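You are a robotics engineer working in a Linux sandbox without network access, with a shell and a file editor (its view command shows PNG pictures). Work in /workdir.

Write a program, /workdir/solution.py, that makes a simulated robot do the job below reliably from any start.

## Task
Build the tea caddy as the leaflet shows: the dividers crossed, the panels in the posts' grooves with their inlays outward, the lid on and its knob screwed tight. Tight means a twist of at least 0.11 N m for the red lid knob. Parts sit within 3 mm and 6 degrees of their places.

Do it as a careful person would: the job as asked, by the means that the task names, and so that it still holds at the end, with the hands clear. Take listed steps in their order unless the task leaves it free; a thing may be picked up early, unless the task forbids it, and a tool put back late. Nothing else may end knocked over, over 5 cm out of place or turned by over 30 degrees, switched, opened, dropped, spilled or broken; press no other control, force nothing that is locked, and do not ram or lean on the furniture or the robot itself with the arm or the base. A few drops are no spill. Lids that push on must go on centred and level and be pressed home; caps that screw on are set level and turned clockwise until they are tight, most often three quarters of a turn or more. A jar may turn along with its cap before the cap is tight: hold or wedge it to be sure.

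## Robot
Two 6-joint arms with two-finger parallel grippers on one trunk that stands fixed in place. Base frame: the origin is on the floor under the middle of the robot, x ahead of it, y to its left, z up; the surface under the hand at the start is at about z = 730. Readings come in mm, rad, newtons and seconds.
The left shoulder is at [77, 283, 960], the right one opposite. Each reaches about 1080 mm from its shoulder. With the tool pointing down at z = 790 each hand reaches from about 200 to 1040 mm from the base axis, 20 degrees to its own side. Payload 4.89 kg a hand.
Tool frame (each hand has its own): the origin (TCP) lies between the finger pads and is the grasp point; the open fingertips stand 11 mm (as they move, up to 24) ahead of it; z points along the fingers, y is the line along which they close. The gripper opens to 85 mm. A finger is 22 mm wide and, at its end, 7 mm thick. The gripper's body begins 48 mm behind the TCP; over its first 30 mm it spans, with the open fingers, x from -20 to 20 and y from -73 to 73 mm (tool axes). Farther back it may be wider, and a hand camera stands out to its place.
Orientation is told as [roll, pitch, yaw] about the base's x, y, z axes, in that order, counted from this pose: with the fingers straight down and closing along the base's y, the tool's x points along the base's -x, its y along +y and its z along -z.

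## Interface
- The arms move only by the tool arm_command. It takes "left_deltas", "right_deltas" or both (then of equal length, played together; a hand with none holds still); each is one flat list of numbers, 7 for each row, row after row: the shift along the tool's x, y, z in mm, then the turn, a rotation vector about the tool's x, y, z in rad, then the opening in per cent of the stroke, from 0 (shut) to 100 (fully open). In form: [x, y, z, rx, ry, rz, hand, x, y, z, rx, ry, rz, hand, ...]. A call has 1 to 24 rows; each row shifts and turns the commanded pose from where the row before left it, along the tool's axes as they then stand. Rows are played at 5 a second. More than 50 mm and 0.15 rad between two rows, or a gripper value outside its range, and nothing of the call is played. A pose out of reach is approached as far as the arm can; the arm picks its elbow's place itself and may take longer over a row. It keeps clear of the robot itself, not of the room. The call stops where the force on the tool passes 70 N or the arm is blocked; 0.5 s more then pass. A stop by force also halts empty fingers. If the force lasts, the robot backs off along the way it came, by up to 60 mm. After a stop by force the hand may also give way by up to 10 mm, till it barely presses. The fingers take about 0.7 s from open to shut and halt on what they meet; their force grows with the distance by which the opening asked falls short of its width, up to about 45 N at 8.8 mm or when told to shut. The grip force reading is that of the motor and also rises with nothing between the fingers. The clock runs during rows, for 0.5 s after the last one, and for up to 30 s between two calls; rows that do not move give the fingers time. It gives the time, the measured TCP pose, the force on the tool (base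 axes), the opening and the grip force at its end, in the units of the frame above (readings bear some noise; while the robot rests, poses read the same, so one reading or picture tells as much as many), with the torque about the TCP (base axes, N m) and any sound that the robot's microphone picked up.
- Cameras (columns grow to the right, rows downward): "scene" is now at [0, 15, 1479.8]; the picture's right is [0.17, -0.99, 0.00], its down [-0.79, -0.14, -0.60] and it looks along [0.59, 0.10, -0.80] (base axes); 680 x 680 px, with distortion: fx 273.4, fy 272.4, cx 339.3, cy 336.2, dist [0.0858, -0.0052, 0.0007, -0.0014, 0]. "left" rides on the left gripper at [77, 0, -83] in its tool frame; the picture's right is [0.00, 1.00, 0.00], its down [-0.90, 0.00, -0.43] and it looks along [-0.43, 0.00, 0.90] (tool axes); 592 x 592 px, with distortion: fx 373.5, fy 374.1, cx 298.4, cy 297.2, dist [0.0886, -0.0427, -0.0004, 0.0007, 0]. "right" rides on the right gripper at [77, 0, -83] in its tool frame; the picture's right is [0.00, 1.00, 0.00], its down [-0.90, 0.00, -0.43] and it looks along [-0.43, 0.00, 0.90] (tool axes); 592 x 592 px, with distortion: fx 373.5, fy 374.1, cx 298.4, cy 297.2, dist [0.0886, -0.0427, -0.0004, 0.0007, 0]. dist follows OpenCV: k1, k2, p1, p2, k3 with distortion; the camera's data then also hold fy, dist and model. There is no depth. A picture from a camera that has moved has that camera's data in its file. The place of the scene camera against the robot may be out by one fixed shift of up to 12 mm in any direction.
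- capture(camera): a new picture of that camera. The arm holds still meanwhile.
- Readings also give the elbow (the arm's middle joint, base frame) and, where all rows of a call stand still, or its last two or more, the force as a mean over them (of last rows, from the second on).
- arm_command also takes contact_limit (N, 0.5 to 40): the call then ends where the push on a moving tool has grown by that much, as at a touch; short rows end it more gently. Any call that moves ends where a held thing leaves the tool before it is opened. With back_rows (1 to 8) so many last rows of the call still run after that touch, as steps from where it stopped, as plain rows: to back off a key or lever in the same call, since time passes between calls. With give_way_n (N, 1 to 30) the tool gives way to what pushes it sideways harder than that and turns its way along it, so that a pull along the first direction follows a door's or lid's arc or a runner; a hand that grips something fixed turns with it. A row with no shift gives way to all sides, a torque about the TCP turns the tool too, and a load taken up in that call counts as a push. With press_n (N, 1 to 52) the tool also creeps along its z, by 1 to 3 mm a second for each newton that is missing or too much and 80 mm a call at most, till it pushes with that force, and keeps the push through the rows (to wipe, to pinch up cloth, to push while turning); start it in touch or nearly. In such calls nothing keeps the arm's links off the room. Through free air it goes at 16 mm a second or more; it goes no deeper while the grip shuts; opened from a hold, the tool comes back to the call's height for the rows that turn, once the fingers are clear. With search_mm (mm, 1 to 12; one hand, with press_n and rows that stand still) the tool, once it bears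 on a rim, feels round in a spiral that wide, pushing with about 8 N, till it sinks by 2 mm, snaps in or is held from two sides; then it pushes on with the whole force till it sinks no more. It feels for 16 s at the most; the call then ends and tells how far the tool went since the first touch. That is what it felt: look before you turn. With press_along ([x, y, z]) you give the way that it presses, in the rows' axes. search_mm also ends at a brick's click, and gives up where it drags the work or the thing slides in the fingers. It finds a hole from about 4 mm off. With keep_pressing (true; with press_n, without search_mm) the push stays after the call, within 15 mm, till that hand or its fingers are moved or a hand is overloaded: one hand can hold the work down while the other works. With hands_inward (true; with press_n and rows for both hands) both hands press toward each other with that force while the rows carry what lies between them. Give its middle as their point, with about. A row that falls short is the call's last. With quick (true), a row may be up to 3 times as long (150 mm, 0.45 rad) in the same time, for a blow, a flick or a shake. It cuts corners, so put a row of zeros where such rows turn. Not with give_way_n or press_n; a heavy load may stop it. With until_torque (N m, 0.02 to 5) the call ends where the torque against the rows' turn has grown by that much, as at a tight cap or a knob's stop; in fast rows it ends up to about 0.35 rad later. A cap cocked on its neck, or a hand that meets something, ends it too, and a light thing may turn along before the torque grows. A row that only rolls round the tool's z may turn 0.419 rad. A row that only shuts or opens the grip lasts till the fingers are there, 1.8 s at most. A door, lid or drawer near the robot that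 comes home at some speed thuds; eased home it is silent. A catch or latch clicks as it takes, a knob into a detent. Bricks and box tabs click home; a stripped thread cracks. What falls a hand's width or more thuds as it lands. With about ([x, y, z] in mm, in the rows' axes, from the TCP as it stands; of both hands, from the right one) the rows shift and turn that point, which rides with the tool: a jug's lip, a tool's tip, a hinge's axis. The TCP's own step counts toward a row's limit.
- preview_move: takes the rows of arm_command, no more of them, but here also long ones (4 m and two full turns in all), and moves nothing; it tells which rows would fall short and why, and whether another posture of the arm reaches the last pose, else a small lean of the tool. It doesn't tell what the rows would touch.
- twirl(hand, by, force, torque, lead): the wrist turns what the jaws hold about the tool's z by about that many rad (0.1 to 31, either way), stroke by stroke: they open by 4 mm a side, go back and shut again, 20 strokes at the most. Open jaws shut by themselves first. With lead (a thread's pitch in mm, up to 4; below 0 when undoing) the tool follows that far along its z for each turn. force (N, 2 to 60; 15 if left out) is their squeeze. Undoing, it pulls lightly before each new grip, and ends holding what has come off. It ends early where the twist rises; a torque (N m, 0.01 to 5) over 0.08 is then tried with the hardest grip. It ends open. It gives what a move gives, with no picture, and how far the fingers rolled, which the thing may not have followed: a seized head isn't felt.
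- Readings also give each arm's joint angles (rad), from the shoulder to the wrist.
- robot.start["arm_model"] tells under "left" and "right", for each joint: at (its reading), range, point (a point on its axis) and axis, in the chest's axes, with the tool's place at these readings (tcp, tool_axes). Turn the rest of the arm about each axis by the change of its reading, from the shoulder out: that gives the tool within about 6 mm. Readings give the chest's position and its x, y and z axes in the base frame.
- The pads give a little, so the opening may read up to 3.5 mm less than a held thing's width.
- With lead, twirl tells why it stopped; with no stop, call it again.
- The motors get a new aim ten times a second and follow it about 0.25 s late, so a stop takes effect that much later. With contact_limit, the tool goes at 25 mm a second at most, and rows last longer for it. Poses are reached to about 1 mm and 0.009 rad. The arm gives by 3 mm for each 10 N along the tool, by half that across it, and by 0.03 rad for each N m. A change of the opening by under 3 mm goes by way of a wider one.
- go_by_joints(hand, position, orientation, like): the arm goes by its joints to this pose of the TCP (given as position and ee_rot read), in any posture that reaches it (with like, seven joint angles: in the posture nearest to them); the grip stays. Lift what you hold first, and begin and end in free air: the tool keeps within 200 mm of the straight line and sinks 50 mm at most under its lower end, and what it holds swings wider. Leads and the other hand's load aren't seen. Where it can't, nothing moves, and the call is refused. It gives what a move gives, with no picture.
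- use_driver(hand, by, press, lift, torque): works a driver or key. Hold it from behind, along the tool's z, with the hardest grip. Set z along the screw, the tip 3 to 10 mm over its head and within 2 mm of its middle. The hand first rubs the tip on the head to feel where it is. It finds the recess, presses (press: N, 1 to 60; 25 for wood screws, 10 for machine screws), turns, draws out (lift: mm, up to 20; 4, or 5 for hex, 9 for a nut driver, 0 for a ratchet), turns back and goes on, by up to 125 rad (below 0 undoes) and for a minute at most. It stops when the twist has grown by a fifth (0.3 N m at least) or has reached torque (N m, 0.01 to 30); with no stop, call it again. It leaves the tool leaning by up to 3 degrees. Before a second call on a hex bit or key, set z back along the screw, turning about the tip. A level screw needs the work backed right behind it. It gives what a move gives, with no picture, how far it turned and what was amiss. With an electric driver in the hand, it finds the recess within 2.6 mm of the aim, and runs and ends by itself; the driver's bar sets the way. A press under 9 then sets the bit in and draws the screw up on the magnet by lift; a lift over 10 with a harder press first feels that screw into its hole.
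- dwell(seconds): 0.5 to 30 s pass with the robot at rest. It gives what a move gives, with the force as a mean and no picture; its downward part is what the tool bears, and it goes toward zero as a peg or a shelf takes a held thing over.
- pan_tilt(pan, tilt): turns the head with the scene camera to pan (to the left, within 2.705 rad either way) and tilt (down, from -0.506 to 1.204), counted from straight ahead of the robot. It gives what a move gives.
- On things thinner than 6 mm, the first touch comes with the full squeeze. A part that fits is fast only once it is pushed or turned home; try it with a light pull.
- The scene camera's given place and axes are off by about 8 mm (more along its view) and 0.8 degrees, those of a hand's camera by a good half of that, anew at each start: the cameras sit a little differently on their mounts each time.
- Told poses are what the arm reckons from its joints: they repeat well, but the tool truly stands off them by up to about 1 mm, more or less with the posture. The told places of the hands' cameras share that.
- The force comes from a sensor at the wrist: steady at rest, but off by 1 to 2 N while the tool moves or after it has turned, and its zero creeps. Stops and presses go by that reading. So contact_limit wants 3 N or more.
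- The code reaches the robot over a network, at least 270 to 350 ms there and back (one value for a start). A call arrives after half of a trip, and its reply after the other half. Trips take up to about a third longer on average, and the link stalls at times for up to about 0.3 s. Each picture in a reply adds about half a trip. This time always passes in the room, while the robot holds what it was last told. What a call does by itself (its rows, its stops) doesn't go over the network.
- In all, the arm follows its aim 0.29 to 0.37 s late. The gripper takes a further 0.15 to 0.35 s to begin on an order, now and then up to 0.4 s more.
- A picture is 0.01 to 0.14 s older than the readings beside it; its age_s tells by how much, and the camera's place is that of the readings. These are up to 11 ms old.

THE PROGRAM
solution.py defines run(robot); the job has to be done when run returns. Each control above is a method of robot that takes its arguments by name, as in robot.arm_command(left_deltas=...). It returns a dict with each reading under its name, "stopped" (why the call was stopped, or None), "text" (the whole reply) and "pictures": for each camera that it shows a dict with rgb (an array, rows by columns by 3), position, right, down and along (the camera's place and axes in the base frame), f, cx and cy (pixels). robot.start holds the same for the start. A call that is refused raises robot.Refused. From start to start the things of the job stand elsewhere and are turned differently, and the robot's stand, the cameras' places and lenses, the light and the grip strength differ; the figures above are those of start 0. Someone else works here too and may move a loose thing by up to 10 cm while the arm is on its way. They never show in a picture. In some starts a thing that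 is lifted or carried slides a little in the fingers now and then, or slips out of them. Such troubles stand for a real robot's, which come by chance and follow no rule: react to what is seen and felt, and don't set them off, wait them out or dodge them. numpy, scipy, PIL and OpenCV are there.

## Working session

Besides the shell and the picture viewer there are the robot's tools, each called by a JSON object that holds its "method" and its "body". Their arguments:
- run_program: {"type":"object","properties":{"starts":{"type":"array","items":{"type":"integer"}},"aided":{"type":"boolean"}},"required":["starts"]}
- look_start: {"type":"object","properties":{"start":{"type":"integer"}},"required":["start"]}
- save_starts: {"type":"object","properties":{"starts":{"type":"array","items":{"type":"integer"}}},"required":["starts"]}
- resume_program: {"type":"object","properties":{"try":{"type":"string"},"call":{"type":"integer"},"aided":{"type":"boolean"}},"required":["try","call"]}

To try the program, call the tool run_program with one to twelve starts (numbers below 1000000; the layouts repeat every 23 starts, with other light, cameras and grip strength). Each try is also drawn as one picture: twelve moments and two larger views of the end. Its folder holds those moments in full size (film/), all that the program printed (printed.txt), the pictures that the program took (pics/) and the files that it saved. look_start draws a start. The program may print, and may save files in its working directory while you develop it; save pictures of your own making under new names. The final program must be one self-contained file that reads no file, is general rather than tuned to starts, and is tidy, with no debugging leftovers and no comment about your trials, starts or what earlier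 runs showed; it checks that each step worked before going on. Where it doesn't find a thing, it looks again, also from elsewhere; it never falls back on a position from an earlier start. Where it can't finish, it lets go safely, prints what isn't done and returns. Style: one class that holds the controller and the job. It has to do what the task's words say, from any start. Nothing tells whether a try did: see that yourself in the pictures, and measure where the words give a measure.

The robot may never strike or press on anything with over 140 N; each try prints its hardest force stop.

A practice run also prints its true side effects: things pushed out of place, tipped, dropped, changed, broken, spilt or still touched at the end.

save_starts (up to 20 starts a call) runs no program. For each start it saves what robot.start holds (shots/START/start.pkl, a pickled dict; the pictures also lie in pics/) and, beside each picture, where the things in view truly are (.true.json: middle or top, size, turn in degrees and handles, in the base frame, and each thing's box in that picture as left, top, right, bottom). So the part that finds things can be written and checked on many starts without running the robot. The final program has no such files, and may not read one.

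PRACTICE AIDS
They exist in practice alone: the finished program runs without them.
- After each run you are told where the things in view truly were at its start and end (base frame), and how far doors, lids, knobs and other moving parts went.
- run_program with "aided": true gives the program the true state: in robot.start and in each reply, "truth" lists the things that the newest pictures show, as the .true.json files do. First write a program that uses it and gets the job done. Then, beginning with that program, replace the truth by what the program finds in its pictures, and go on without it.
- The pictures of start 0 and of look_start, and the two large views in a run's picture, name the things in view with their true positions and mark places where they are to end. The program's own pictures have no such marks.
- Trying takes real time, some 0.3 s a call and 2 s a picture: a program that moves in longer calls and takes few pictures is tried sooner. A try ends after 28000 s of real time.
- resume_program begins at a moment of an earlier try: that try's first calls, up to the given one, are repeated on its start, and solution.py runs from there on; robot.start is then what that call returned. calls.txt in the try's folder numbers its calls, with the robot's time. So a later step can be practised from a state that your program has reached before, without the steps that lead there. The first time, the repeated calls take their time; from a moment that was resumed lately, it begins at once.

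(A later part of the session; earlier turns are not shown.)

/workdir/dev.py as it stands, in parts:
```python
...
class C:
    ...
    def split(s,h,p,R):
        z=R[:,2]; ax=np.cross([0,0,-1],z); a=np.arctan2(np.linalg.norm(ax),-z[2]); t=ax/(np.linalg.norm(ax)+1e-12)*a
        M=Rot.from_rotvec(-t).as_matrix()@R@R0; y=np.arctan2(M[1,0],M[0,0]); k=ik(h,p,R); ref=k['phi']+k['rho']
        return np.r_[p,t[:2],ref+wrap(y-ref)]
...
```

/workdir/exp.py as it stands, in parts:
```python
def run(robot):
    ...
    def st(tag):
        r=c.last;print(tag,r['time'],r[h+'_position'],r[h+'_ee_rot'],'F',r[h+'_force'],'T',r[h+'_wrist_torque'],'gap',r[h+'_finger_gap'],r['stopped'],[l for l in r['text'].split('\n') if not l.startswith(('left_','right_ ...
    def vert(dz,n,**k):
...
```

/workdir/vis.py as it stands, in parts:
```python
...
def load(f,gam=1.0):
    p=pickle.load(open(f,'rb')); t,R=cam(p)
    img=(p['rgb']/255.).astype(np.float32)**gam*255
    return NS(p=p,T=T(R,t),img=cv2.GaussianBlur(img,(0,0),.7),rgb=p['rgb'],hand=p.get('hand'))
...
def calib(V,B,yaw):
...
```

View /workdir/m1.png

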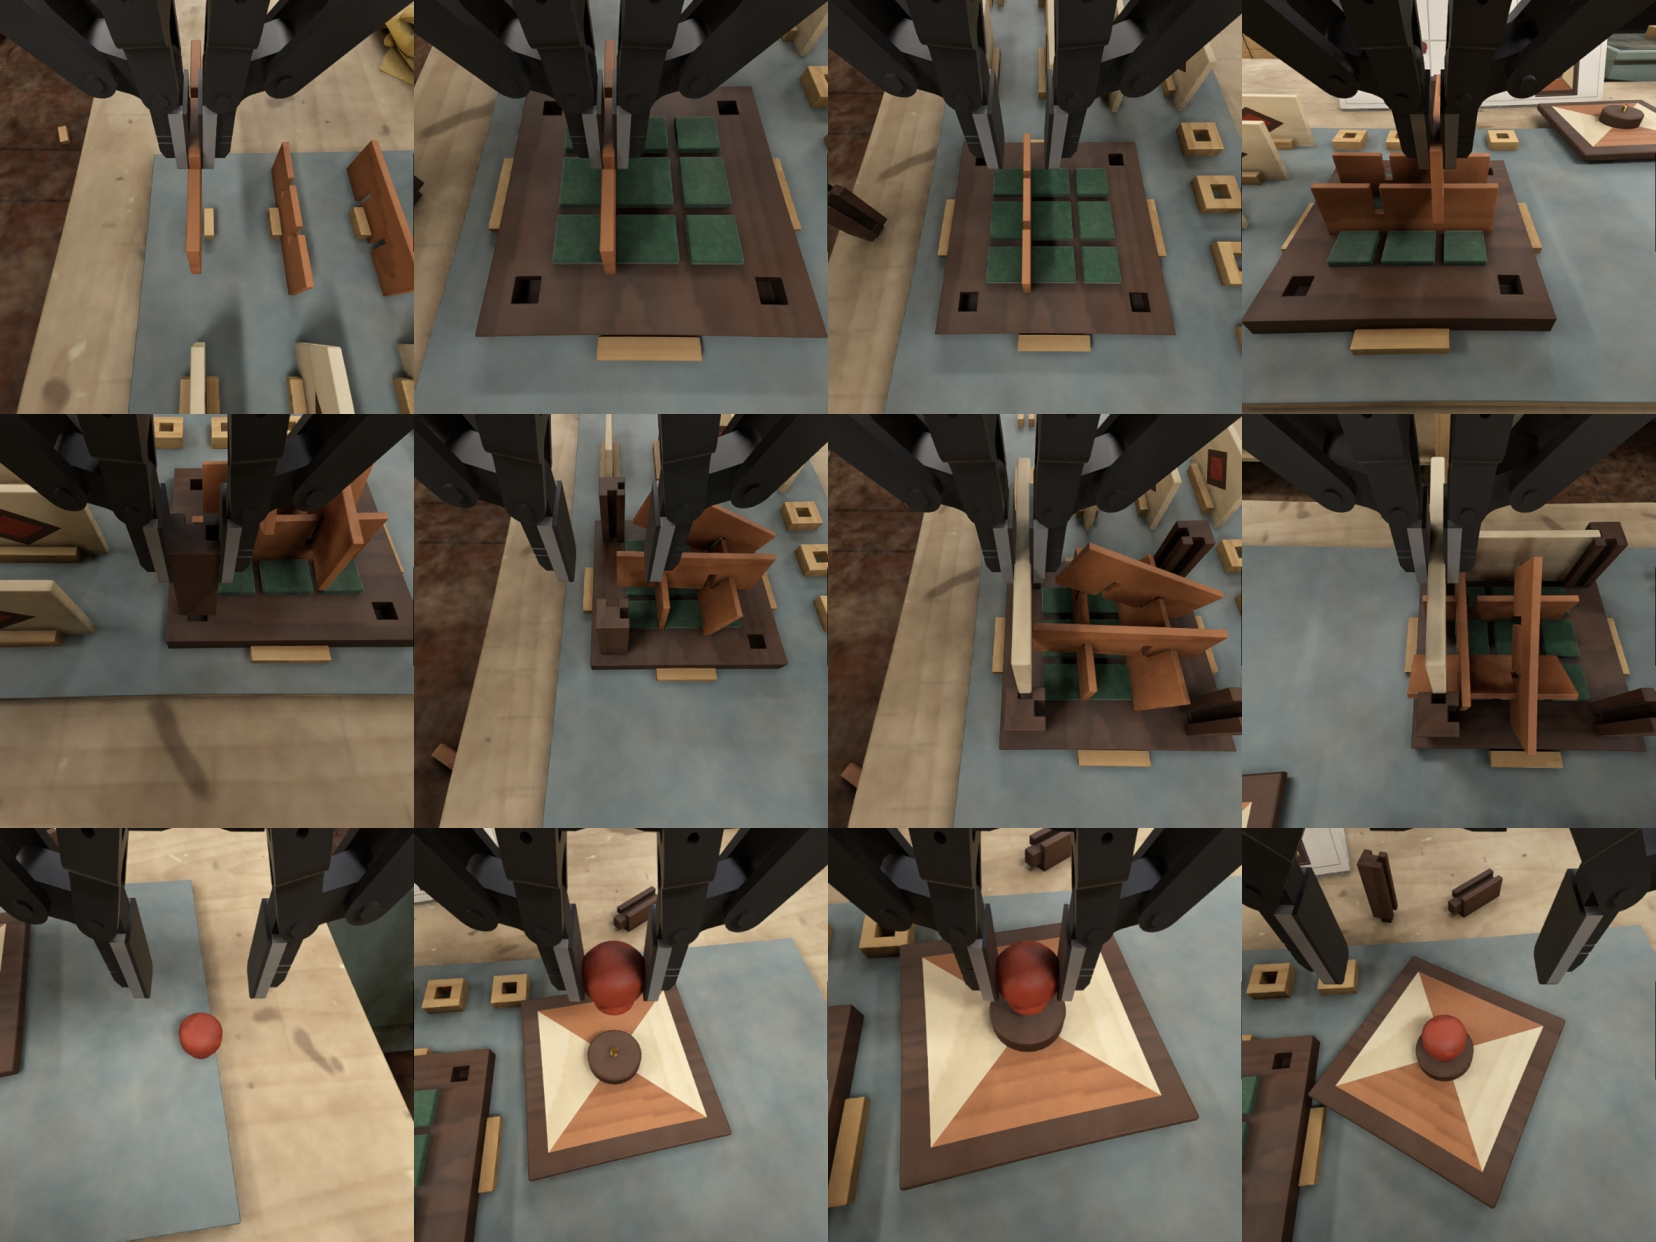

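```bash
mkdir -p /workdir/src; cd /workdir/src; cat > a_geo.py <<'E'
"""Build the tea caddy of the leaflet with one arm and the camera on its hand.

Every thing is a box model with a 4x4 pose in the robot's base frame (mm, rad). Things are found
by their colours and measured by their edges; grasps are searched against the same models.
"""
from itertools import product
from types import SimpleNamespace as Record

import cv2
import numpy as np
from numpy.linalg import inv, norm
from scipy.spatial.transform import Rotation

X, Y, Z = np.eye(3)
QUARTER = np.pi / 2
DEGREE = np.pi / 180


# ---------------------------------------------------------------- geometry

def frame(at=(0, 0, 0), turn=(0, 0, 0)):
    """Poses from places and rotation vectors; either may be a stack."""
    at, turn = np.broadcast_arrays(np.asarray(at, float), np.asarray(turn, float))
    pose = np.tile(np.eye(4), at.shape[:-1] + (1, 1))
    turns = Rotation.from_rotvec(turn.reshape(-1, 3).copy()).as_matrix()
    pose[..., :3, :3] = turns.reshape(at.shape + (3,))
    pose[..., :3, 3] = at
    return pose


def spins(axis, count):
    """Turns about an axis in even steps round the circle."""
    return frame(turn=np.outer(np.arange(count) * 2 * np.pi / count, axis))


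def products(first, second):
    """Every pose of one stack followed by every pose of another."""
    return (np.reshape(first, (-1, 1, 4, 4)) @ np.reshape(second, (-1, 4, 4))).reshape(-1, 4, 4)


def turn_of(matrix):
    return Rotation.from_matrix(matrix[..., :3, :3]).as_rotvec()


def placed(pose, points):
    return points @ np.swapaxes(pose[..., :3, :3], -1, -2) + pose[..., None, :3, 3]


def moved(pose, shift=(0, 0, 0), turn=(0, 0, 0)):
    """A pose shifted, and turned about its own origin, along the base's axes."""
    result = frame(pose[..., :3, 3] + shift, turn)
    result[..., :3, :3] = result[..., :3, :3] @ pose[..., :3, :3]
    return result


def gap_between(first, second):
    """Distance and angle from one pose to another."""
    return norm(first[:3, 3] - second[:3, 3]), norm(turn_of(inv(first) @ second))


def unit(vectors):
    return vectors / (norm(vectors, axis=-1, keepdims=True) + 1e-9)


def dot(first, second):
    return (first * second).sum(-1)


def grid(*values):
    return np.stack(np.meshgrid(*values, indexing="ij"), -1).reshape(-1, len(values)).astype(float)


def box(*spans):
    """The map from the cube -1..1 onto a box; a span is (low, high) or a half size."""
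    low, high = np.array([(-s, s) if np.isscalar(s) else sorted(s) for s in spans], float).T
    return frame((low + high) / 2) @ np.diag([*(high - low) / 2, 1])


CORNERS = grid((-1, 1), (-1, 1), (-1, 1))


def heights(boxes):
    """Lowest and highest z of each box."""
    half = abs(boxes[..., 2, :3]).sum(-1)
    return boxes[..., 2, 3] - half, boxes[..., 2, 3] + half


def inside(boxes, points):
    return (abs(placed(inv(boxes), points)) < 1).all(-1).any(0)


def hidden(boxes, eye, points):
    """Which points lie behind or in a box as seen from the eye."""
    to_cube = inv(boxes)
    start = placed(to_cube, points + 0.8 * unit(eye - points))
    way = placed(to_cube, eye[None]) - start + 1e-12
    one, other = (-1 - start) / way, (1 - start) / way
    enter, leave = np.minimum(one, other).max(-1), np.maximum(one, other).min(-1)
    return ((leave > np.maximum(enter, 0)) & (enter < 1)).any(0)


def clearance(first, second, most=20.0):
    """Least gap between two sets of boxes, by separating axes; below 0 where they overlap."""
    size = [norm(boxes[:, :3, :3], axis=(1, 2)) for boxes in (first, second)]
    apart = norm(first[:, None, :3, 3] - second[:, :3, 3], axis=-1)
    i, j = np.nonzero(apart < size[0][:, None] + size[1] + most)
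    a, b = np.swapaxes(first[i, :3, :3], 1, 2), np.swapaxes(second[j, :3, :3], 1, 2)
    axes = unit(np.hstack([a, b, np.cross(a[:, :, None], b[:, None]).reshape(-1, 9, 3)]))
    spread = abs(axes @ np.swapaxes(np.hstack([a, b]), 1, 2)).sum(-1)
    gaps = abs(dot(axes, (first[i, :3, 3] - second[j, :3, 3])[:, None])) - spread
    return np.where(spread > 0.1, gaps, -np.inf).max(1).min(initial=most)


E
cat > b_models.py <<'E'
# ---------------------------------------------------------------- models of the things

# Logarithms of green, red / green and blue / green against the work board's: mean and spread.
COLOURS = {
    "board": ((-0.1, 0.0, -0.02), (0.3, 0.04, 0.04)),
    "table": ((0.1, 0.18, -0.19), (0.3, 0.04, 0.05)),
    "dark": ((-0.9, 0.33, -0.18), (0.45, 0.08, 0.08)),
    "green": ((-0.3, -0.22, -0.17), (0.3, 0.1, 0.06)),
    "orange": ((-0.3, 0.48, -0.33), (0.4, 0.08, 0.09)),
    "cream": ((0.35, 0.11, -0.14), (0.25, 0.04, 0.05)),
    "red": ((-0.7, 0.8, -0.2), (0.45, 0.16, 0.08)),
    "paper": ((0.25, 0.06, -0.02), (0.25, 0.03, 0.03)),
    "black": ((-1.5, 0.05, 0.0), (0.5, 0.08, 0.08)),
}
BEVEL = 0.2


def line(start, end, step=2.0):
    """Rows of a point and the direction there."""
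    start, end = np.asarray(start, float), np.asarray(end, float)
    count = max(2, int(norm(end - start) / step))
    points = start + np.outer((np.arange(count) + 0.5) / count, end - start)
    return np.hstack([points, np.tile(unit(end - start), (count, 1))])


def loop(corners):
    return np.vstack([line(a, b) for a, b in zip(corners, np.roll(corners, 1, 0))])


def square(half, z, x=0, y=0):
    return loop(placed(spins(Z, 4), np.array([[half, half, z]]))[:, 0] + (x, y, 0))


def ring(radius, z):
    around = spins(Z, max(8, int(3 * radius)))
    return np.hstack([around[:, :3, 0] * radius + z * Z, around[:, :3, 1]])


def drum(radius, span):
    """Three boxes that together nearly fill a cylinder."""
    return list(spins(Z, 6)[:3] @ box(0.86 * radius, 0.49 * radius, span))


def ridges(boxes, step=2.0):
    """The outer edges of a body made of boxes."""
    boxes, found = np.array(boxes), []
    for solid, axis in product(boxes, range(3)):
        along, *across = np.roll(solid[:3, :3].T, -axis, 0)
        sides = grid((-1, 1), (-1, 1))
        outward = sides @ unit(np.array(across))
        for middle, out in zip(solid[:3, 3] + sides @ across, outward):
            edge = line(middle - along, middle + along, step)
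            filled = sum(inside(boxes, edge[:, :3] + 0.05 * way) for way in outward)
            found.append(edge[filled == 1] - [*BEVEL * out, 0, 0, 0])
    return np.vstack(found)


def skin(profile):
    """Rows of a point and the normal there, on a turned body of (radius, z) corners."""
    corners = [(radius, 0, z) for radius, z in profile]
    rows = np.vstack([line(a, b, 0.8) for a, b in zip(corners, corners[1:])])
    around = spins(Z, 48)
    both = placed(around, rows[:, :3]), placed(around, np.cross(Y, rows[:, 3:]))
    return np.concatenate(both, -1).reshape(-1, 6)


def model(boxes, edges=(), spots=(), curved=np.zeros((0, 6)), **more):
    """spots: pairs of a colour and the points that show it, the most telling first."""
    colours = [list(COLOURS).index(name) for name, points in spots for _ in points]
    return Record(boxes=np.array(boxes), edges=np.vstack([np.zeros((0, 6)), *edges]), curved=curved,
                  spots=np.vstack([np.zeros((0, 3))] + [points for _, points in spots]),
                  colours=np.array(colours, int), **more)


def base_model():
    """The caddy's base. The middle of its top face is the origin of the whole jig."""
    spans = (-48, -21.75), (-16.25, 16.25), (21.75, 48)
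    pads = [box(a, b, (0, 5)) for a in spans for b in spans]
    plate = [box(80, 80, (-16, 0))]
    edges = ridges(plate + pads)
    holes = [square(6.25, 0, x, y) for x, y in grid((-60, 60), (-60, 60))]
    felt = (-44, -26, -11, 11, 26, 44)
    rim = placed(spins(Z, 4), grid((55, 76), (-76, -40, 0, 40), [0])).reshape(-1, 3)
    return model(plate + pads, [edges[edges[:, 2] > -1], *holes],
                 [("green", grid(felt, felt, [5])), ("dark", rim)])


BOARD_TOP, TABLE_TOP, RAIL_HEIGHT = -16.0, -25.0, 9.0
BOARD, TABLE = ((-400, 400), (-110, 190)), ((-560, 550), (-195, 420))
RACK_ROWS = (-65, 3, 71, 139)
RACKS = {"divider": Record(x=-325, length=12, gap=3.2, width=11),
         "panel": Record(x=-185, length=35, gap=4.2, width=12)}


def jig_model():
    """The table and the work board with its chocks, racks and sockets."""
    board = box(*BOARD, (TABLE_TOP, BOARD_TOP))
    fittings = list(spins(Z, 4) @ box((80, 90.5), 25, (BOARD_TOP, BOARD_TOP + 7)))
    fittings += [frame((x, 145, BOARD_TOP)) @ box(16, 16, (0, 11)) for x in (-90, -30, 30, 90)]
    for rack, y, side in product(RACKS.values(), RACK_ROWS, (-1, 1)):
        rail = box(rack.length, (side * rack.gap, side * rack.width), (0, RAIL_HEIGHT))
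        fittings.append(frame((rack.x, y, BOARD_TOP)) @ rail)
    return model([box(*TABLE, (TABLE_TOP - 30, TABLE_TOP)), board, *fittings])


def leaflet_model():
    """A sheet that leans back from the middle of its foot line."""
    lean = frame(turn=-27 * DEGREE * X)
    face = placed(lean, grid((-200, -130, -60, 0, 60, 130, 200), [0], (8, 60, 140, 220, 285)))
    before = grid(np.linspace(-200, 200, 9), [-12], [0])
    return model([lean @ box(212, (0, 3), (0, 298)), box(212, (0, 193), (0, 2))],
                 spots=[("paper", face), ("table", before)])


def grasps(closings, anchors):
    """Poses of the point between the pads: at each anchor, from all round each closing line."""
    return products(products(frame(anchors), closings), spins(Y, 24))


FLIPS = frame(turn=np.pi * np.array([0 * X, X, Y, Z]))


def divider_model():
    """Slots up; x runs along it and y through it."""
    prongs = (-55.5, -22), (-16, 16), (22, 55.5)
    boxes = [box(55.5, 2.5, (-20, -0.4))] + [box(span, 2.5, (-0.4, 20)) for span in prongs]
    return model(boxes, [ridges(boxes)],
                 [("orange", grid((0, -53, -38, 38, 53), [0], (0, -17, -8, 8, 17)))],
                 half=np.array([55.5, 2.5, 20]), alike=FLIPS[:2])


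def panel_model():
    """The inlay is on the -y face."""
    boxes = [box(54.5, 3.5, 28)]
    inlay = loop(np.array([(32.3, -3.5, 0), (0, -3.5, 17), (-32.3, -3.5, 0), (0, -3.5, -17)]))
    spots = np.vstack([grid((-42, 42, -52, 52), [0], (0, -25, 25)), grid((-20, 0, 20), [0], (-25, 25))])
    return model(boxes, [ridges(boxes), inlay], [("cream", spots)],
                 half=np.array([54.5, 3.5, 28]), alike=FLIPS[[0, 3]])


def post_model():
    """Tenon down, grooves in the +x and +y faces."""
    body = (-23, 33)
    boxes = [box((-11, 5), (-11, 5), body), box((3.9, 11), (3.9, 11), body), box(6, 6, (-33, -23)),
             box((5, 11), (-11, -3.9), body), box((-11, -3.9), (5, 11), body)]
    spots = np.vstack([grid([0], [0], (0, -30)), grid((-8.5, 8.5), (-8.5, 8.5), (-20, -3, 14, 30))])
    return model(boxes, [ridges(boxes)], [("dark", spots)],
                 half=np.array([11, 11, 33]), alike=products(FLIPS[:2], spins(Z, 4)))


def lid_model():
    """Cream triangles toward +x and -x; the stud's tip is the top."""
    plate = [box(75, 75, (-10.75, -2)), box(48.5, 48.5, (-17.5, -10.75))]
    seams = [line((18 * a, 18 * b, -2), (60 * a, 60 * b, -2)) for a, b in grid((-1, 1), (-1, 1))]
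    wedge = np.array([(45, 0, -2), (56, 0, -2), (56, 48, -2), (56, -48, -2), (36, 28, -2), (36, -28, -2)])
    wedges = placed(spins(Z, 4), wedge)
    rim = placed(spins(Z, 4), grid([67], (-67, -20, 20), [-2])).reshape(-1, 3)
    return model(plate + drum(22, (-2, 9.5)) + [box(2.5, 2.5, (9.5, 17.5))],
                 [ridges(plate[:1]), square(60, -2), ring(21.8, 9.3), *seams],
                 [("cream", np.vstack(wedges[::2])), ("orange", np.vstack(wedges[1::2])), ("dark", rim)],
                 half=np.array([75, 75, 17.5]), alike=FLIPS[:1])


def knob_model():
    """Foot down."""
    profile = [(10.5, -15), (10.5, -12.5), (8.2, -9.5), (8, -7), (11, -4), (14, -2), (15, 0.5),
               (15, 8), (13.7, 11), (11, 13.5), (6, 14.8), (0, 15)]
    spots = np.vstack([[(0, 0, 3), (0, 0, 13)], ring(12.5, 4)[::5, :3], ring(7, -13)[::5, :3]])
    return model(drum(15, (-1, 9)) + drum(9, (-15, 14)), [ring(10.3, -14.8), ring(3.3, -15)],
                 [("red", spots)], skin(profile), half=np.array([15, 15, 15]), alike=FLIPS[:1])


BASE, JIG, LEAFLET = base_model(), jig_model(), leaflet_model()
PARTS = {"lid": lid_model(), "panel": panel_model(), "divider": divider_model(),
         "post": post_model(), "knob": knob_model()}


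# ---------------------------------------------------------------- model of the robot

DOWN = frame(turn=np.pi * Y)
CAMERA = frame((77, 0, -83), -25.5 * DEGREE * Y) @ frame(turn=QUARTER * Z)
STROKE = 85.0


def fingertip(gap):
    """How far the fingertips stand ahead of the TCP."""
    return 23.6 - 57.15 * (1 - np.cos(np.arcsin(gap / 114.3 - 0.11)))


def finger_boxes(gap):
    tip, half = fingertip(gap), gap / 2
    finger = np.array([box(11, (half, half + 7.5), (tip - 19, tip)),
                       box(11, (half, half + 14), (tip - 38, tip - 19)),
                       box(14, (half, half + 31), (tip - 58, tip - 38)),
                       box(20, (0, 63 + gap / 8), (-78, -48))])
    return products(spins(Z, 2), finger)


HAND_BOXES = np.array([box(38, 38, (-150, -66)), box(45, 45, (-295, -150)),
                       box((-56, -30), 17, (-105, -66)), CAMERA @ box(23, 23, (-32, 1))])


E
cat > c_pic.py <<'E'
# ---------------------------------------------------------------- pictures

def project(view, points):
    lens = view.lens
    seen = (points - view.pose[:3, 3]) @ view.pose[:3, :3]
    depth = np.maximum(seen[..., 2], 1)
    x, y = seen[..., 0] / depth, seen[..., 1] / depth
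    k1, k2, p1, p2, k3 = lens.dist
    r = np.minimum(x * x + y * y, 2)
    bend = 1 + r * (k1 + r * (k2 + r * k3))
    return np.stack([lens.f * (x * bend + 2 * p1 * x * y + p2 * r + 2 * p2 * x * x) + lens.cx,
                     lens.fy * (y * bend + 2 * p2 * x * y + p1 * r + 2 * p1 * y * y) + lens.cy], -1)


def in_picture(view, pixels, border=4):
    return ((pixels > border) & (pixels < np.array(view.image.shape[1::-1]) - border - 1)).all(-1)


def sample(image, pixels):
    return cv2.remap(image, pixels.astype(np.float32), None, cv2.INTER_LINEAR,
                     borderMode=cv2.BORDER_REPLICATE)


def smooth(view):
    return cv2.GaussianBlur(view.image.astype(np.float32), (0, 0), 0.7)


def tint(rgb):
    red, green, blue = np.moveaxis(np.log(rgb.astype(np.float32) + 4), -1, 0)
    return np.stack([green, red - green, blue - green], -1)


def colour_votes(image, board_tint):
    """For each second pixel and each colour: from -1, surely not it, to 1."""
    tints = tint(cv2.GaussianBlur(image, (0, 0), 0.9)[::2, ::2]) - board_tint
    likely = np.stack([(1 + (((tints - np.float32(mean)) / np.float32(spread)) ** 2).sum(-1) / 4) ** -3.5
                       for mean, spread in COLOURS.values()], -1)
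    share = likely / (likely.max(-1, keepdims=True) + 1e-3)
    return np.clip(2.5 * share - 1, -1, 1).astype(np.float16)


def covered(view, boxes, grow=3):
    """Mask, at half size, of the pixels that the boxes cover."""
    mask = np.zeros(view.votes.shape[:2], np.uint8)
    points = placed(boxes, grid(*[(-1, 0, 1)] * 3))
    ahead = (points - view.pose[:3, 3]) @ view.pose[:3, 2] > 10
    for pixels, use in zip(np.clip(project(view, points) / 2, -3000, 3000).astype(np.int32), ahead):
        if use.sum() > 2:
            cv2.fillConvexPoly(mask, cv2.convexHull(pixels[use]), 1)
    return cv2.dilate(mask, np.ones((grow, grow), np.uint8)) > 0


def colour_score(shape, poses, views, masks, spots=slice(None)):
    """How well the pictures show the shape's colours at each pose: 1 at the best."""
    points, colours = placed(poses, shape.spots[spots]), shape.colours[spots]
    total = weight = 0
    for view, mask in zip(views, masks):
        pixels = project(view, points)
        column, row = np.moveaxis(np.clip(pixels / 2 + 0.5, 0, len(mask) - 1).astype(int), -1, 0)
        votes = view.votes[row, column, colours] * (mask[row, column] & in_picture(view, pixels))
        total = total + votes.sum(-1, dtype=float)
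        weight = weight + abs(votes).sum(-1, dtype=float)
    return total / (weight + 0.4 * len(colours))


def edge_pixels(view, poses, edges):
    """Where edge points fall in the picture, and the normals of the edges there."""
    pixels = project(view, placed(poses, edges[:, :3]))
    along = unit(project(view, placed(poses, edges[:, :3] + 0.2 * edges[:, 3:])) - pixels)
    return pixels, along[..., ::-1] * (-1, 1)


def contrast(one_side, other_side):
    """The step between two colours, 1 for a clear edge."""
    return norm(one_side - other_side, axis=-1) / (4 + 0.05 * norm(one_side + other_side, axis=-1))


def edge_score(view, image, poses, edges, width=1.0):
    """For each pose, the edge points that the picture bears out, less a toll for every point."""
    if not len(edges):
        return np.zeros(len(poses))
    pixels, normals = edge_pixels(view, poses, edges)
    step = contrast(sample(image, pixels + width * normals), sample(image, pixels - width * normals))
    return (step / (step + 0.6) - 0.35).sum(-1)


def nearest_edges(image, pixels, normals, radius):
    """Offset along each normal to the best edge within the radius, and the trust in it."""
    offsets = np.arange(-radius - 1, radius + 1.1, 0.5)
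    across = pixels[:, None] + offsets[:, None] * normals[:, None]
    along = normals[:, None, ::-1] * (-1, 1)
    profile = sum(sample(image, across + k * along) for k in (-1, 0, 1)) / 3
    slope = norm(profile[:, 2:] - profile[:, :-2], axis=-1)
    before, here, after, offsets = slope[:, :-2], slope[:, 1:-1], slope[:, 2:], offsets[2:-2]
    strength = np.minimum(2 * contrast(profile[:, 3:-1], profile[:, 1:-3]), 2)
    strength *= (here >= before) & (here >= after)
    best = np.arange(len(pixels)), (strength * np.exp(-(offsets / radius) ** 2)).argmax(1)
    peak = 0.25 * (before - after)[best] / np.minimum((before - 2 * here + after)[best], -1e-6)
    return offsets[best[1]] + np.clip(peak, -0.5, 0.5), np.clip(strength[best] - 0.2, 0, 1)


E
cat > d_eyes.py <<'E'
    # ------------------------------------------------------------ seeing

    def make_view(self, picture, mount):
        axes = np.array([picture["right"], picture["down"], picture["along"]]).T
        told = frame(picture["position"], turn_of(axes))
        lens = Record(f=picture["f"], fy=picture.get("fy", picture["f"]), cx=picture["cx"],
                      cy=picture["cy"], dist=picture.get("dist", np.zeros(5)))
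        return Record(image=np.asarray(picture["rgb"], np.uint8), lens=lens, told=told,
                      pose=told @ frame(mount[:3], mount[3:]), sway=np.zeros(6),
                      fingers=np.zeros((0, 4, 4)))

    def grade(self, view):
        """Sort the picture's pixels into colours, with the work board as the grey card."""
        points = placed(self.base.pose, grid(np.arange(-380, 400, 20), np.arange(-90, 180, 20),
                                             [BOARD_TOP]))
        pixels = project(view, points)
        bare = in_picture(view, pixels)
        bare[bare] = ~hidden(np.vstack([self.solids(), view.fingers]), view.pose[:3, 3], points[bare])
        if bare.sum() >= 20:
            self.board_tint = np.median(tint(sample(view.image, pixels[None, bare])[0]), 0)
        view.votes = colour_votes(view.image, self.board_tint)

    def solids(self, *without):
        """The boxes of all things whose place is known."""
        return np.vstack([self.base.pose @ JIG.boxes] + [
            thing.pose @ thing.shape.boxes for thing in (self.base, self.leaflet, *self.parts)
            if thing.pose is not None and not any(thing is other for other in without)])

    def masks(self, thing, views):
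        """The pixels that can tell of the thing: over the table and not taken by other things."""
        table, _, *others = self.solids(thing)
        if thing.shape is not PARTS["post"]:
            return [~covered(view, np.vstack([others, view.fingers])) for view in views]
        tiles = table @ frame(grid(np.arange(-0.875, 1, 0.25), (-0.75, -0.25, 0.25, 0.75), [1]))
        return [~covered(view, np.vstack([others, view.fingers]))
                & covered(view, tiles @ box(0.125, 0.25, 0.001), 1) for view in views]

    def outline(self, thing, view):
        """The thing's edge points, in its own frame, that the view should show."""
        eye, shape = view.pose[:3, 3], thing.shape
        sight = unit(placed(inv(thing.pose), eye[None]) - shape.curved[:, :3])
        rim = abs(dot(sight, shape.curved[:, 3:])) < 0.07
        contour = np.hstack([shape.curved[rim, :3], unit(np.cross(sight, shape.curved[:, 3:]))[rim]])
        edges = np.vstack([shape.edges, contour])
        edges = edges[in_picture(view, project(view, placed(thing.pose, edges[:, :3])))]
        boxes = np.vstack([self.solids(thing), thing.pose @ shape.boxes, view.fingers])
        return edges[~hidden(boxes, eye, placed(thing.pose, edges[:, :3]))]

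    def fit(self, thing, views, slack=0, sway=0, mount=0, axes=np.eye(3), radii=(6, 4, 2, 2)):
        """Lay the thing's edges on those in the pictures, and return the edge score.

        slack, sway and mount are the expected errors (3 shifts, 3 turns) of the thing's pose along
        the axes, of each view's pose and of the camera's mount; what has none stays as it is.
        """
        start = thing.pose
        spread = np.concatenate([np.zeros(6) + s for s in [slack, mount] + [sway] * len(views)])
        state = np.concatenate([np.zeros(6), self.mount] + [view.sway for view in views])
        shown = [(i, view, smooth(view), edges) for i, view in enumerate(views)
                 if len(edges := self.outline(thing, view))]
        for radius in radii if shown else ():
            slopes, offsets, trust = [], [], []
            for i, view, image, edges in shown:
                points = placed(thing.pose, edges[:, :3])
                pixels, normals = edge_pixels(view, thing.pose, edges)
                pull = dot(project(view, points + 0.1 * np.eye(3)[:, None]) - pixels, normals).T / 0.1
                own, seen = (np.hstack([pull @ turn, np.cross(points - pivot[:3, 3], pull) @ turn])
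                             for pivot, turn in ((thing.pose, axes), (view.pose, view.pose[:3, :3])))
                slope = np.zeros((len(edges), len(state)))
                slope[:, :6], slope[:, 6:12], slope[:, 12 + 6 * i:18 + 6 * i] = own, -seen, -seen
                slopes.append(slope * spread)
                for store, found in zip((offsets, trust), nearest_edges(image, pixels, normals, radius)):
                    store.append(found)
            slopes, offsets, trust = np.vstack(slopes), np.hstack(offsets), np.hstack(trust)
            prior = np.divide(state, spread, out=np.zeros_like(state), where=spread > 0)
            step = np.zeros_like(state)
            for scale in (radius, radius / 2, radius / 3, radius / 3):
                weighted = slopes.T * trust / (1 + ((offsets - slopes @ step) / scale) ** 2) ** 2
                step = np.linalg.solve(weighted @ slopes + np.eye(len(state)), weighted @ offsets - prior)
            state = state + step * spread
            thing.pose, self.mount = moved(start, axes @ state[:3], axes @ state[3:6]), state[6:12]
            if np.any(sway):
                for view, own_sway in zip(views, state[12:].reshape(-1, 6)):
                    view.sway = own_sway
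                    view.pose = view.told @ frame(*np.split(self.mount + own_sway, 2))
        return sum(edge_score(view, image, thing.pose[None], edges)[0] for _, view, image, edges in shown)

    def climb(self, score, pose, spread, axes=np.eye(3), rounds=5, count=250):
        """Random search for the best scoring pose near the given one."""
        for shrink in 0.6 ** np.arange(rounds):
            steps = self.random.normal(size=(count, 6)) * spread * shrink
            steps[0] = 0
            tries = moved(pose, steps[:, :3] @ axes.T, steps[:, 3:] @ axes.T)
            scores = score(tries)
            pose = tries[scores.argmax()]
        return pose, scores.max()

    def board_in(self, view):
        """Rough pose of the base in a scene picture, or None: green felt, dark rim, grey board."""
        def tints(points):
            pixels = project(view, points)
            return tint(sample(view.image, pixels)), in_picture(view, pixels)

        def score(poses):
            found, valid = tints(placed(poses, spots))
            errors = found - expected
            errors = (errors - np.median(errors, 1, keepdims=True)) / (0.4, 0.08, 0.08)
            return (valid / (1 + dot(errors, errors))).mean(1)

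        xs = np.linspace(-385, 385, 12)
        swatches = {"green": grid((-30, 0, 30), (-30, 0, 30), [5]),
                    "dark": placed(spins(Z, 4), grid([66], (-66, -22, 22), [0])).reshape(-1, 3),
                    "board": grid(xs, (-98, 176), [BOARD_TOP]),
                    "table": grid(xs, (-130, 210), [TABLE_TOP])}
        spots = np.vstack(list(swatches.values()))
        expected = np.array([COLOURS[name][0] for name in swatches for _ in swatches[name]])
        places = grid(np.arange(250, 1150, 12), np.arange(-800, 800, 12), [SURFACE - TABLE_TOP])
        felt, valid = tints(places[:, None] + swatches["green"])
        redder = tints(places[:, None] + swatches["dark"])[0][..., 1].mean(1) - felt[..., 1].mean(1)
        tries = products(frame(places[np.argsort(-redder * valid.all(1))[:60]]), spins(Z, 72))
        pose, quality = self.climb(score, tries[score(tries).argmax()], (6, 6, 0, 0, 0, 0.03))
        self.dbg = quality
        return pose if quality > 0.3 else None

    def calibrate(self, views):
        """Find the base, and how the camera sits on its mount, from views all round the base."""
        for view in views:
            masks = [~covered(view, view.fingers)]
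            seen, _ = self.climb(lambda poses: colour_score(BASE, poses, [view], masks),
                                 self.base.pose, (12, 12, 3, 0, 0, 0.04), rounds=6)
            view.pose = self.base.pose @ inv(seen) @ view.pose
            offset = inv(view.told) @ view.pose
            view.sway = np.hstack([offset[:3, 3], turn_of(offset)]) - self.mount
            self.fit(self.base, [view], sway=[20] * 3 + [0.05] * 3, radii=(8, 5, 3))
        self.fit(self.base, views, (30, 30, 5, 0, 0, 0.1), SWAY, [6] * 3 + [0.012] * 3, radii=(3, 3, 2))
        return self.fit(self.base, views, (3, 3, 3, 0, 0, 0.01), SWAY, [6] * 3 + [0.012] * 3, radii=(2, 2))

E
cd ..; cat > t3.py <<'E'
import sys,pickle,time,glob
src=''.join(open('src/'+f).read() for f in('a_geo.py','b_models.py','c_pic.py'))
src+='''
SURFACE=730.0
SWAY=[0.3]*3+[0.001]*3
class K:
    def __init__(self):
        self.random=np.random.default_rng(0); self.mount=np.zeros(6); self.parts=[]
        self.base=Record(shape=BASE,pose=None); self.leaflet=Record(shape=LEAFLET,pose=None)
    def hv(self,f):
        p=pickle.load(open(f,'rb')); v=self.make_view(p,self.mount); h=p['hand']
        v.fingers=v.told@inv(CAMERA)@finger_boxes(p['read'][h+'_finger_gap']); self.grade(v); v.p=p; return v
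'''+open('src/d_eyes.py').read()
exec(src)
cv2.setNumThreads(1)
STARTS=[0,1,2,3,6,7,10,11,13,14,15,21]
def yaw(T): return np.degrees(np.arctan2(T[1,0],T[0,0]))
def draw(k,v,things,s=2,fing=False):
    im=cv2.resize(cv2.convertScaleAbs(v.image,alpha=1.3),None,fx=s,fy=s,interpolation=cv2.INTER_CUBIC)
    P=[placed(t.pose,k.outline(t,v)[:,:3]) for t in things]
    for u in (project(v,np.vstack(P))+.5)*s-.5: cv2.circle(im,tuple(np.round(u).astype(int)),1,(0,255,255),-1)
    if fing:
        m=cv2.resize(covered(v,v.fingers,1).astype(np.uint8),im.shape[1::-1],interpolation=cv2.INTER_NEAREST); cv2.drawContours(im,cv2.findContours(m,1,1)[0],-1,(255,0,255),1)
    return np.ascontiguousarray(im[::-1,::-1])
def sheet(ims,f,cols=3,size=520):
    from PIL import Image
    M=np.zeros((size*((len(ims)+cols-1)//cols),size*cols,3),np.uint8)
    for i,im in enumerate(ims):
        q=size/max(im.shape[:2]);im=cv2.resize(im,None,fx=q,fy=q,interpolation=cv2.INTER_AREA)[:size,:size]
        M[i//cols*size:i//cols*size+im.shape[0],i%cols*size:i%cols*size+im.shape[1]]=im
    Image.fromarray(M).save(f)
if __name__=='__main__':
  np.set_printoptions(precision=2,suppress=True,linewidth=200)
  for s in range(26):
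    st=pickle.load(open(f'shots/{s}/start.pkl','rb')); k=K(); t=time.time(); v=k.make_view(st['pictures']['scene'],np.zeros(6)); T=k.board_in(v)
    import json
    b=[x for c in('scene','left','right') for x in json.load(open(f'shots/{s}/pics/000_{c}.true.json'))['things'] if x['name']=='caddy base'][0]
    print(s,'%.2f'%k.dbg,None if T is None else (T[:2,3]-b['centre'][:2],round((yaw(T)-b['yaw']+180)%360-180,1)),'%.1fs'%(time.time()-t))
  for s in STARTS:
    st=pickle.load(open(f'runs/011_start{s}/start.pkl','rb')); k=K(); t=time.time(); v=k.make_view(st['pictures']['scene'],np.zeros(6)); k.base.pose=k.board_in(v)
    V=[k.hv(f'runs/011_start{s}/cal{i}.pkl') for i in range(6)]; q=k.calibrate(V)
    print(s,k.base.pose[:3,3],round(yaw(k.base.pose),2),k.mount[:3],k.mount[3:]*1000,round(q),np.abs([v.sway for v in V]).max(0)*[1,1,1,1e3,1e3,1e3],'%.1fs'%(time.time()-t))
    pickle.dump((k.base.pose,k.mount),open(f'runs/011_start{s}/calib.pkl','wb'))
E
python3 t3.py
```

```text
0 0.73 (array([4.44, 5.84]), np.float64(0.0)) 0.1s
1 0.65 (array([12.33, -8.06]), np.float64(-1.4)) 0.1s
2 0.70 (array([ 1.14, -9.22]), np.float64(-1.0)) 0.1s
3 0.67 (array([18.11, -4.02]), np.float64(-1.5)) 0.1s
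4 0.66 (array([11.65,  3.18]), np.float64(-0.7)) 0.1s
5 0.68 (array([-5.41,  3.54]), np.float64(-0.5)) 0.1s
6 0.69 (array([  6.99, -19.64]), np.float64(-0.3)) 0.1s
7 0.63 (array([ 3.08, -4.98]), np.float64(-0.7)) 0.1s
8 0.69 (array([27.07, 12.99]), np.float64(-1.9)) 0.1s
9 0.61 (array([13.  , 14.85]), np.float64(-0.5)) 0.1s
10 0.65 (array([16.2 ,  2.51]), np.float64(-0.0)) 0.1s
11 0.64 (array([-12.64,  -6.04]), np.float64(-2.3)) 0.1s
12 0.69 (array([ 9.08, 30.65]), np.float64(-1.5)) 0.1s
13 0.72 (array([14.74, 14.09]), np.float64(-1.5)) 0.1s
14 0.58 (array([30.75, 14.11]), np.float64(-1.0)) 0.1s
15 0.71 (array([ 6.1 , 15.38]), np.float64(0.1)) 0.1s
16 0.67 (array([24.72, -2.3 ]), np.float64(-1.8)) 0.1s
17 0.66 (array([25.53, -6.6 ]), np.float64(0.0)) 0.1s
18 0.71 (array([3.05, 1.64]), np.float64(-1.2)) 0.1s
19 0.68 (array([-1.8 ,  4.75]), np.float64(-1.0)) 0.1s
20 0.62 (array([2.41, 0.9 ]), np.float64(-1.2)) 0.1s
21 0.75 (array([-1.58, -0.78]), np.float64(0.5)) 0.1s
22 0.69 (array([ 1.33, 16.05]), np.float64(-1.2)) 0.1s
23 0.68 (array([-21.39,  -2.62]), np.float64(0.9)) 0.1s
24 0.66 (array([11.39,  2.66]), np.float64(-1.5)) 0.1s
25 0.71 (array([-4.41,  8.85]), np.float64(-1.6)) 0.1s
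0 [703.78 229.64 755.55] -135.01 [ 0.06 -2.41 -7.03] [-7.42  6.39  7.84] 2543 [0.19 0.13 0.13 0.54 0.23 0.42] 0.6s
1 [739.33 194.27 754.62] -135.13 [ 6.69 -0.14  5.5 ] [-8.91  4.57 -0.75] 2260 [0.17 0.25 0.38 0.54 0.09 0.3 ] 0.6s
2 [738.46 194.73 755.72] -135.0 [-1.3  -1.18 -1.22] [-5.94 -9.1   4.15] 2456 [0.17 0.14 0.23 0.86 0.48 0.49] 0.5s
3 [703.6  229.51 755.13] -134.96 [ 2.33 -1.85  0.37] [-4.31 -2.61  1.62] 2476 [0.17 0.12 0.08 0.57 0.29 0.42] 0.6s
6 [703.48 229.65 754.78] -135.27 [ 2.84 -3.04 -0.58] [-0.37 -2.3  -7.2 ] 2273 [0.08 0.13 0.21 0.62 0.34 0.28] 0.5s
7 [ 710.36 -335.04  755.53] 179.87 [-1.3  -0.21  1.58] [ 2.82 -5.42  3.73] 2378 [0.11 0.24 0.21 0.7  0.42 0.54] 0.5s
10 [739.1  194.46 755.58] -135.12 [ 0.24  0.41 -3.35] [-1.29  0.77 -1.96] 2434 [0.23 0.13 0.25 0.41 0.41 0.47] 0.6s
11 [ 709.98 -334.47  756.02] 179.91 [ 1.85  3.49 -4.22] [-1.31  3.08  3.27] 2512 [0.11 0.13 0.17 0.28 0.4  0.27] 0.5s
13 [739.11 193.76 755.98] -135.04 [-1.01 -3.15  0.73] [-6.85 -2.43  5.97] 2511 [0.19 0.2  0.26 0.45 0.36 0.39] 0.5s
14 [ 759.72 -336.69  754.05] 179.9 [ 2.26 -1.08  3.45] [-7.14  0.01  2.33] 2250 [0.54 1.48 1.8  3.21 1.04 0.62] 0.5s
15 [703.9  229.56 754.91] -135.23 [-1.24 -7.43 -4.62] [-0.63 -1.44  7.7 ] 2413 [0.1  0.08 0.12 0.79 0.76 0.2 ] 0.5s
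21 [703.21 230.16 755.27] -135.1 [ 4.51 -0.65  8.88] [ 0.43 11.23 -8.69] 2461 [0.13 0.24 0.14 0.75 0.52 0.48] 0.5s
```

```bash
cd /workdir/src; python3 - <<'E'
s=open('b_models.py').read()
s=s.replace('''FLIPS = frame(turn=np.pi * np.array([0 * X, X, Y, Z]))
''','''FLIPS = frame(turn=np.pi * np.array([0 * X, X, Y, Z]))
UP = dict(zip(("z", "-z", "x", "-x", "y", "-y"),
              frame(turn=QUARTER * np.array([0 * X, 2 * X, -Y, Y, X, -X]))))
''')
s=s.replace('''half=np.array([55.5, 2.5, 20]), alike=FLIPS[:2])''','''half=np.array([55.5, 2.5, 20]), alike=FLIPS[:2], rests=("z", "y"))''')
s=s.replace('''half=np.array([54.5, 3.5, 28]), alike=FLIPS[[0, 3]])''','''half=np.array([54.5, 3.5, 28]), alike=FLIPS[[0, 3]], rests=("z", "y"))''')
s=s.replace('''spots = np.vstack([grid((-42, 42, -52, 52), [0], (0, -25, 25)), grid((-20, 0, 20), [0], (-25, 25))])''','''spots = np.vstack([grid((0, -20, 20), [0], (24, -24)), grid((-42, 42, -52, 52), [0], (0, -25, 25))])''')
s=s.replace('''alike=products(FLIPS[:2], spins(Z, 4)))''','''alike=products(FLIPS[:2], spins(Z, 4)), rests=("z", "x"))''')
s=s.replace('''[("cream", np.vstack(wedges[::2])), ("orange", np.vstack(wedges[1::2])), ("dark", rim)],
                 half=np.array([75, 75, 17.5]), alike=FLIPS[:1])''','''[("dark", [(7, 0, 9.5), *rim]), ("cream", np.vstack(wedges[::2])),
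                  ("orange", np.vstack(wedges[1::2]))],
                 half=np.array([75, 75, 17.5]), alike=FLIPS[:1], rests=("z",))''')
s=s.replace('''half=np.array([15, 15, 15]), alike=FLIPS[:1])''','''half=np.array([15, 15, 15]), alike=FLIPS[:1],
                 rests=("z", "-z", "x"))''')
s=s.replace('''    def grasps''','XX')
open('b_models.py','w').write(s)
s=open('d_eyes.py').read()
a=s.index('    def calibrate')
s=s[:a]+'''    def sight_base(self, view):
        """Set the view's pose by the base in it, and return where the view first put the base."""
        def score(poses):
            return colour_score(BASE, poses, [view], masks)

        masks, before = [~covered(view, view.fingers)], view.pose
        tries = moved(self.base.pose, grid(np.arange(-60, 61, 5), np.arange(-60, 61, 5), [0]))
        seen, quality = self.climb(score, tries[score(tries).argmax()], (4, 4, 3, 0, 0, 0.04))
        if quality < 0.3:
            return None
        view.pose = self.base.pose @ inv(seen) @ view.pose
        offset = inv(view.told) @ view.pose
        view.sway = np.hstack([offset[:3, 3], turn_of(offset)]) - self.mount
        self.fit(self.base, [view], sway=[30] * 3 + [0.1] * 3, radii=(8, 5, 3))
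        return before @ inv(view.pose) @ self.base.pose

    def calibrate(self, views):
        """Fit the base's pose and the camera's mount to views from all round the base."""
        for slack, radii in (((30, 30, 5, 0, 0, 0.1), (3, 3, 2)), ((3, 3, 3, 0, 0, 0.01), (2, 2))):
            self.fit(self.base, views, slack, SWAY, [6] * 3 + [0.012] * 3, radii=radii)

    def find_leaflet(self, views):
        """The leaflet stands on the table behind the board."""
        def score(poses):
            return colour_score(LEAFLET, poses, views, masks)

        masks = [~covered(view, view.fingers) for view in views]
        places = frame(grid(np.arange(-300, 301, 25), np.arange(200, 451, 15), [TABLE_TOP]))
        tries = self.base.pose @ products(places, frame(turn=np.outer(np.linspace(-0.6, 0.6, 13), Z)))
        pose, quality = self.climb(score, tries[score(tries).argmax()], (12, 8, 0, 0, 0, 0.05))
        self.dbg = quality
        self.leaflet.pose = pose if quality > 0.1 else None

    def ground(self, places):
        """Points on the table, the board or the base for x, y along the jig's axes."""
        level = np.full(len(places), TABLE_TOP)
        for spans, top in ((BOARD, BOARD_TOP), (((-80, 80),) * 2, 0), (((-48, 48),) * 2, 5)):
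            low, high = np.transpose(spans)
            level[((places > low) & (places < high)).all(1)] = top
        return placed(self.base.pose, np.column_stack([places, level]))

    def rack_poses(self, part):
        """The poses in which the part stands in a rack of its kind."""
        if part.kind not in RACKS:
            return np.zeros((0, 4, 4))
        places = grid([RACKS[part.kind].x], RACK_ROWS, [BOARD_TOP + part.shape.half[2]])
        return self.base.pose @ frame(places)

    def search(self, part, views, near=None, within=np.inf):
        """Poses in which the part's colours show in the views, one for each way of resting."""
        def score(poses, spots=slice(None)):
            return colour_score(part.shape, poses, views, masks, spots)

        masks, found = self.masks(part, views), []
        ground = self.ground(grid(*[np.arange(*span, 6) for span in TABLE]))
        if near is not None:
            ground = ground[norm(ground[:, :2] - near[:2], axis=1) < within]
        for rest in part.shape.rests if len(ground) else ():
            places = frame(ground + Z * (abs(UP[rest][2, :3]) @ part.shape.half))
            likely = places[np.argsort(-score(places @ UP[rest], slice(1)))[:300]]
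            tries = np.vstack([products(likely, spins(Z, 24) @ UP[rest]), self.rack_poses(part)])
            found.append(self.climb(score, tries[score(tries).argmax()], (3, 3, 0, 0, 0, 0.12)))
        found.sort(key=lambda pair: -pair[1])
        self.dbg = [round(q, 2) for _, q in found]
        return [pose for pose, quality in found if quality > max(0.4, found[0][1] - 0.2)
                and gap_between(pose, found[0][0])[0] < 40]

    def settle(self, part, views, spread, slack, axes=np.eye(3)):
        """Measure a part whose pose is known roughly; return its edge score."""
        def score(poses):
            return sum(edge_score(view, image, poses, edges, 1.5) for view, image, edges in shown)

        shown = [(view, smooth(view), self.outline(part, view)[::2]) for view in views]
        part.pose, _ = self.climb(score, part.pose, spread, axes, rounds=4, count=150)
        return self.fit(part, views, slack, axes=axes, radii=(4, 3, 2))

    def recognise(self, part, views, poses):
        """Give the part the pose, of these and their look-alikes, that the edges bear out best."""
        middle = poses[0][:3, 3]
        views = [view for view in views if in_picture(view, project(view, middle), 25)
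                 and not hidden(view.fingers, view.pose[:3, 3], middle[None])[0]] or views
        views = sorted(views, key=lambda view: norm(view.pose[:3, 3] - middle))[:4]
        results = []
        for part.pose in products(poses, part.shape.alike):
            spread = (1.5, 1.5, 0, 0, 0, 3 / part.shape.half[:2].max())
            results.append((self.settle(part, views, spread, (3, 3, 1.5, 0.05, 0.05, 0.2)), part.pose))
        self.dbg2 = sorted(round(q) for q, _ in results)[::-1][:4], len(views)
        part.pose = max(results, key=lambda pair: pair[0])[1]

'''
open('d_eyes.py','w').write(s)
E
cd ..; cat > t4.py <<'E'
from t3 import *
np.set_printoptions(precision=1,suppress=True,linewidth=200)
NAME=dict(lid='veneered',panel='inlaid',divider='slotted',post='grooved',knob='red lid')
def setup(s):
    st=pickle.load(open(f'runs/011_start{s}/start.pkl','rb')); k=K(); sc=k.make_view(st['pictures']['scene'],np.zeros(6)); k.base.pose=k.board_in(sc); k.grade(sc)
    k.find_leaflet([sc]); rel=inv(k.base.pose)@k.leaflet.pose; q=k.dbg
    V=[]
    for i in range(6):
        v=k.hv(f'runs/011_start{s}/cal{i}.pkl'); V.append(v); seen=k.sight_base(v)
        if i==0: k.base.pose=frame([*seen[:2,3],755],turn_of(seen)*Z); k.sight_base(v)
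    k.calibrate(V); k.leaflet.pose=k.base.pose@rel
    V+=[k.hv(f'runs/011_start{s}/sur{i}.pkl') for i in range(10)]
    k.calibrate(V); k.truth=st['truth']; k.lq=q
    return k,V
if __name__=='__main__':
  for s in map(int,sys.argv[1:]) if sys.argv[1:] else STARTS:
    t=time.time(); k,V=setup(s)
    L=[x for x in k.truth if 'leaflet' in x['name']][0]; lf=lambda:(placed(k.leaflet.pose,np.array([[0,96.5,0]]))[0,:2]-L['centre'][:2],round((yaw(k.leaflet.pose)-L['yaw']+180)%360-180))
    a=lf(); k.find_leaflet(V)
    print('start',s,k.base.pose[:3,3],round(yaw(k.base.pose),2),np.abs([v.sway for v in V]).max(0)*[1,1,1,1e3,1e3,1e3],'leaf %.2f %.2f'%(k.lq,k.dbg),*a,*lf())
    for kind,n in(('lid',1),('panel',4),('divider',4),('post',4),('knob',1)):
        for i in range(n):
            p=Record(kind=kind,shape=PARTS[kind],pose=None); k.parts.append(p); P=k.search(p,V)
            if not P: print('  ',kind,'NOT FOUND',k.dbg); continue
            k.recognise(p,V,P)
            T=min([x for x in k.truth if x['name'].startswith(NAME[kind])],key=lambda x:norm(p.pose[:3,3]-x['centre']))
            e=p.pose[:3,3]-T['centre']; dy=(yaw(p.pose)-T['yaw']+180)%360-180; tl=np.degrees(np.arccos(p.pose[2,2]))
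            if kind in('lid','divider'): dy=(dy+90)%180-90
            if kind=='knob': dy=0
            if norm(e)>2 or abs(dy)>4 or abs(tl-T['tilt'])>4 or min(k.dbg[:1])<.7 or len(sys.argv)>1: print('  ',kind,e,'dyaw %.1f tilt %.0f/%d'%(dy,tl,T['tilt']),*k.dbg,k.dbg2)
    for kind in PARTS:
        p=Record(kind=kind,shape=PARTS[kind],pose=None); k.search(p,V); print('  x',kind,k.dbg[0],end='')
    print('  %.1fs'%(time.time()-t))
    pickle.dump((k.base.pose,k.mount,k.leaflet.pose,[(p.kind,p.pose) for p in k.parts]),open(f'runs/011_start{s}/calib.pkl','wb'))
E
python3 t4.py
```

```text
Traceback (most recent call last):
  File "/workdir/t4.py", line 18, in <module>
    L=[x for x in k.truth if 'leaflet' in x['name']][0]; lf=lambda:(placed(k.leaflet.pose,np.array([[0,96.5,0]]))[0,:2]-L['centre'][:2],round((yaw(k.leaflet.pose)-L['yaw']+180)%360-180))
      ~~~~~~~~~~~~~~~~~~~~~~~~~~~~~~~~~~~~~~~~~~~~~~^^^
IndexError: list index out of range
```

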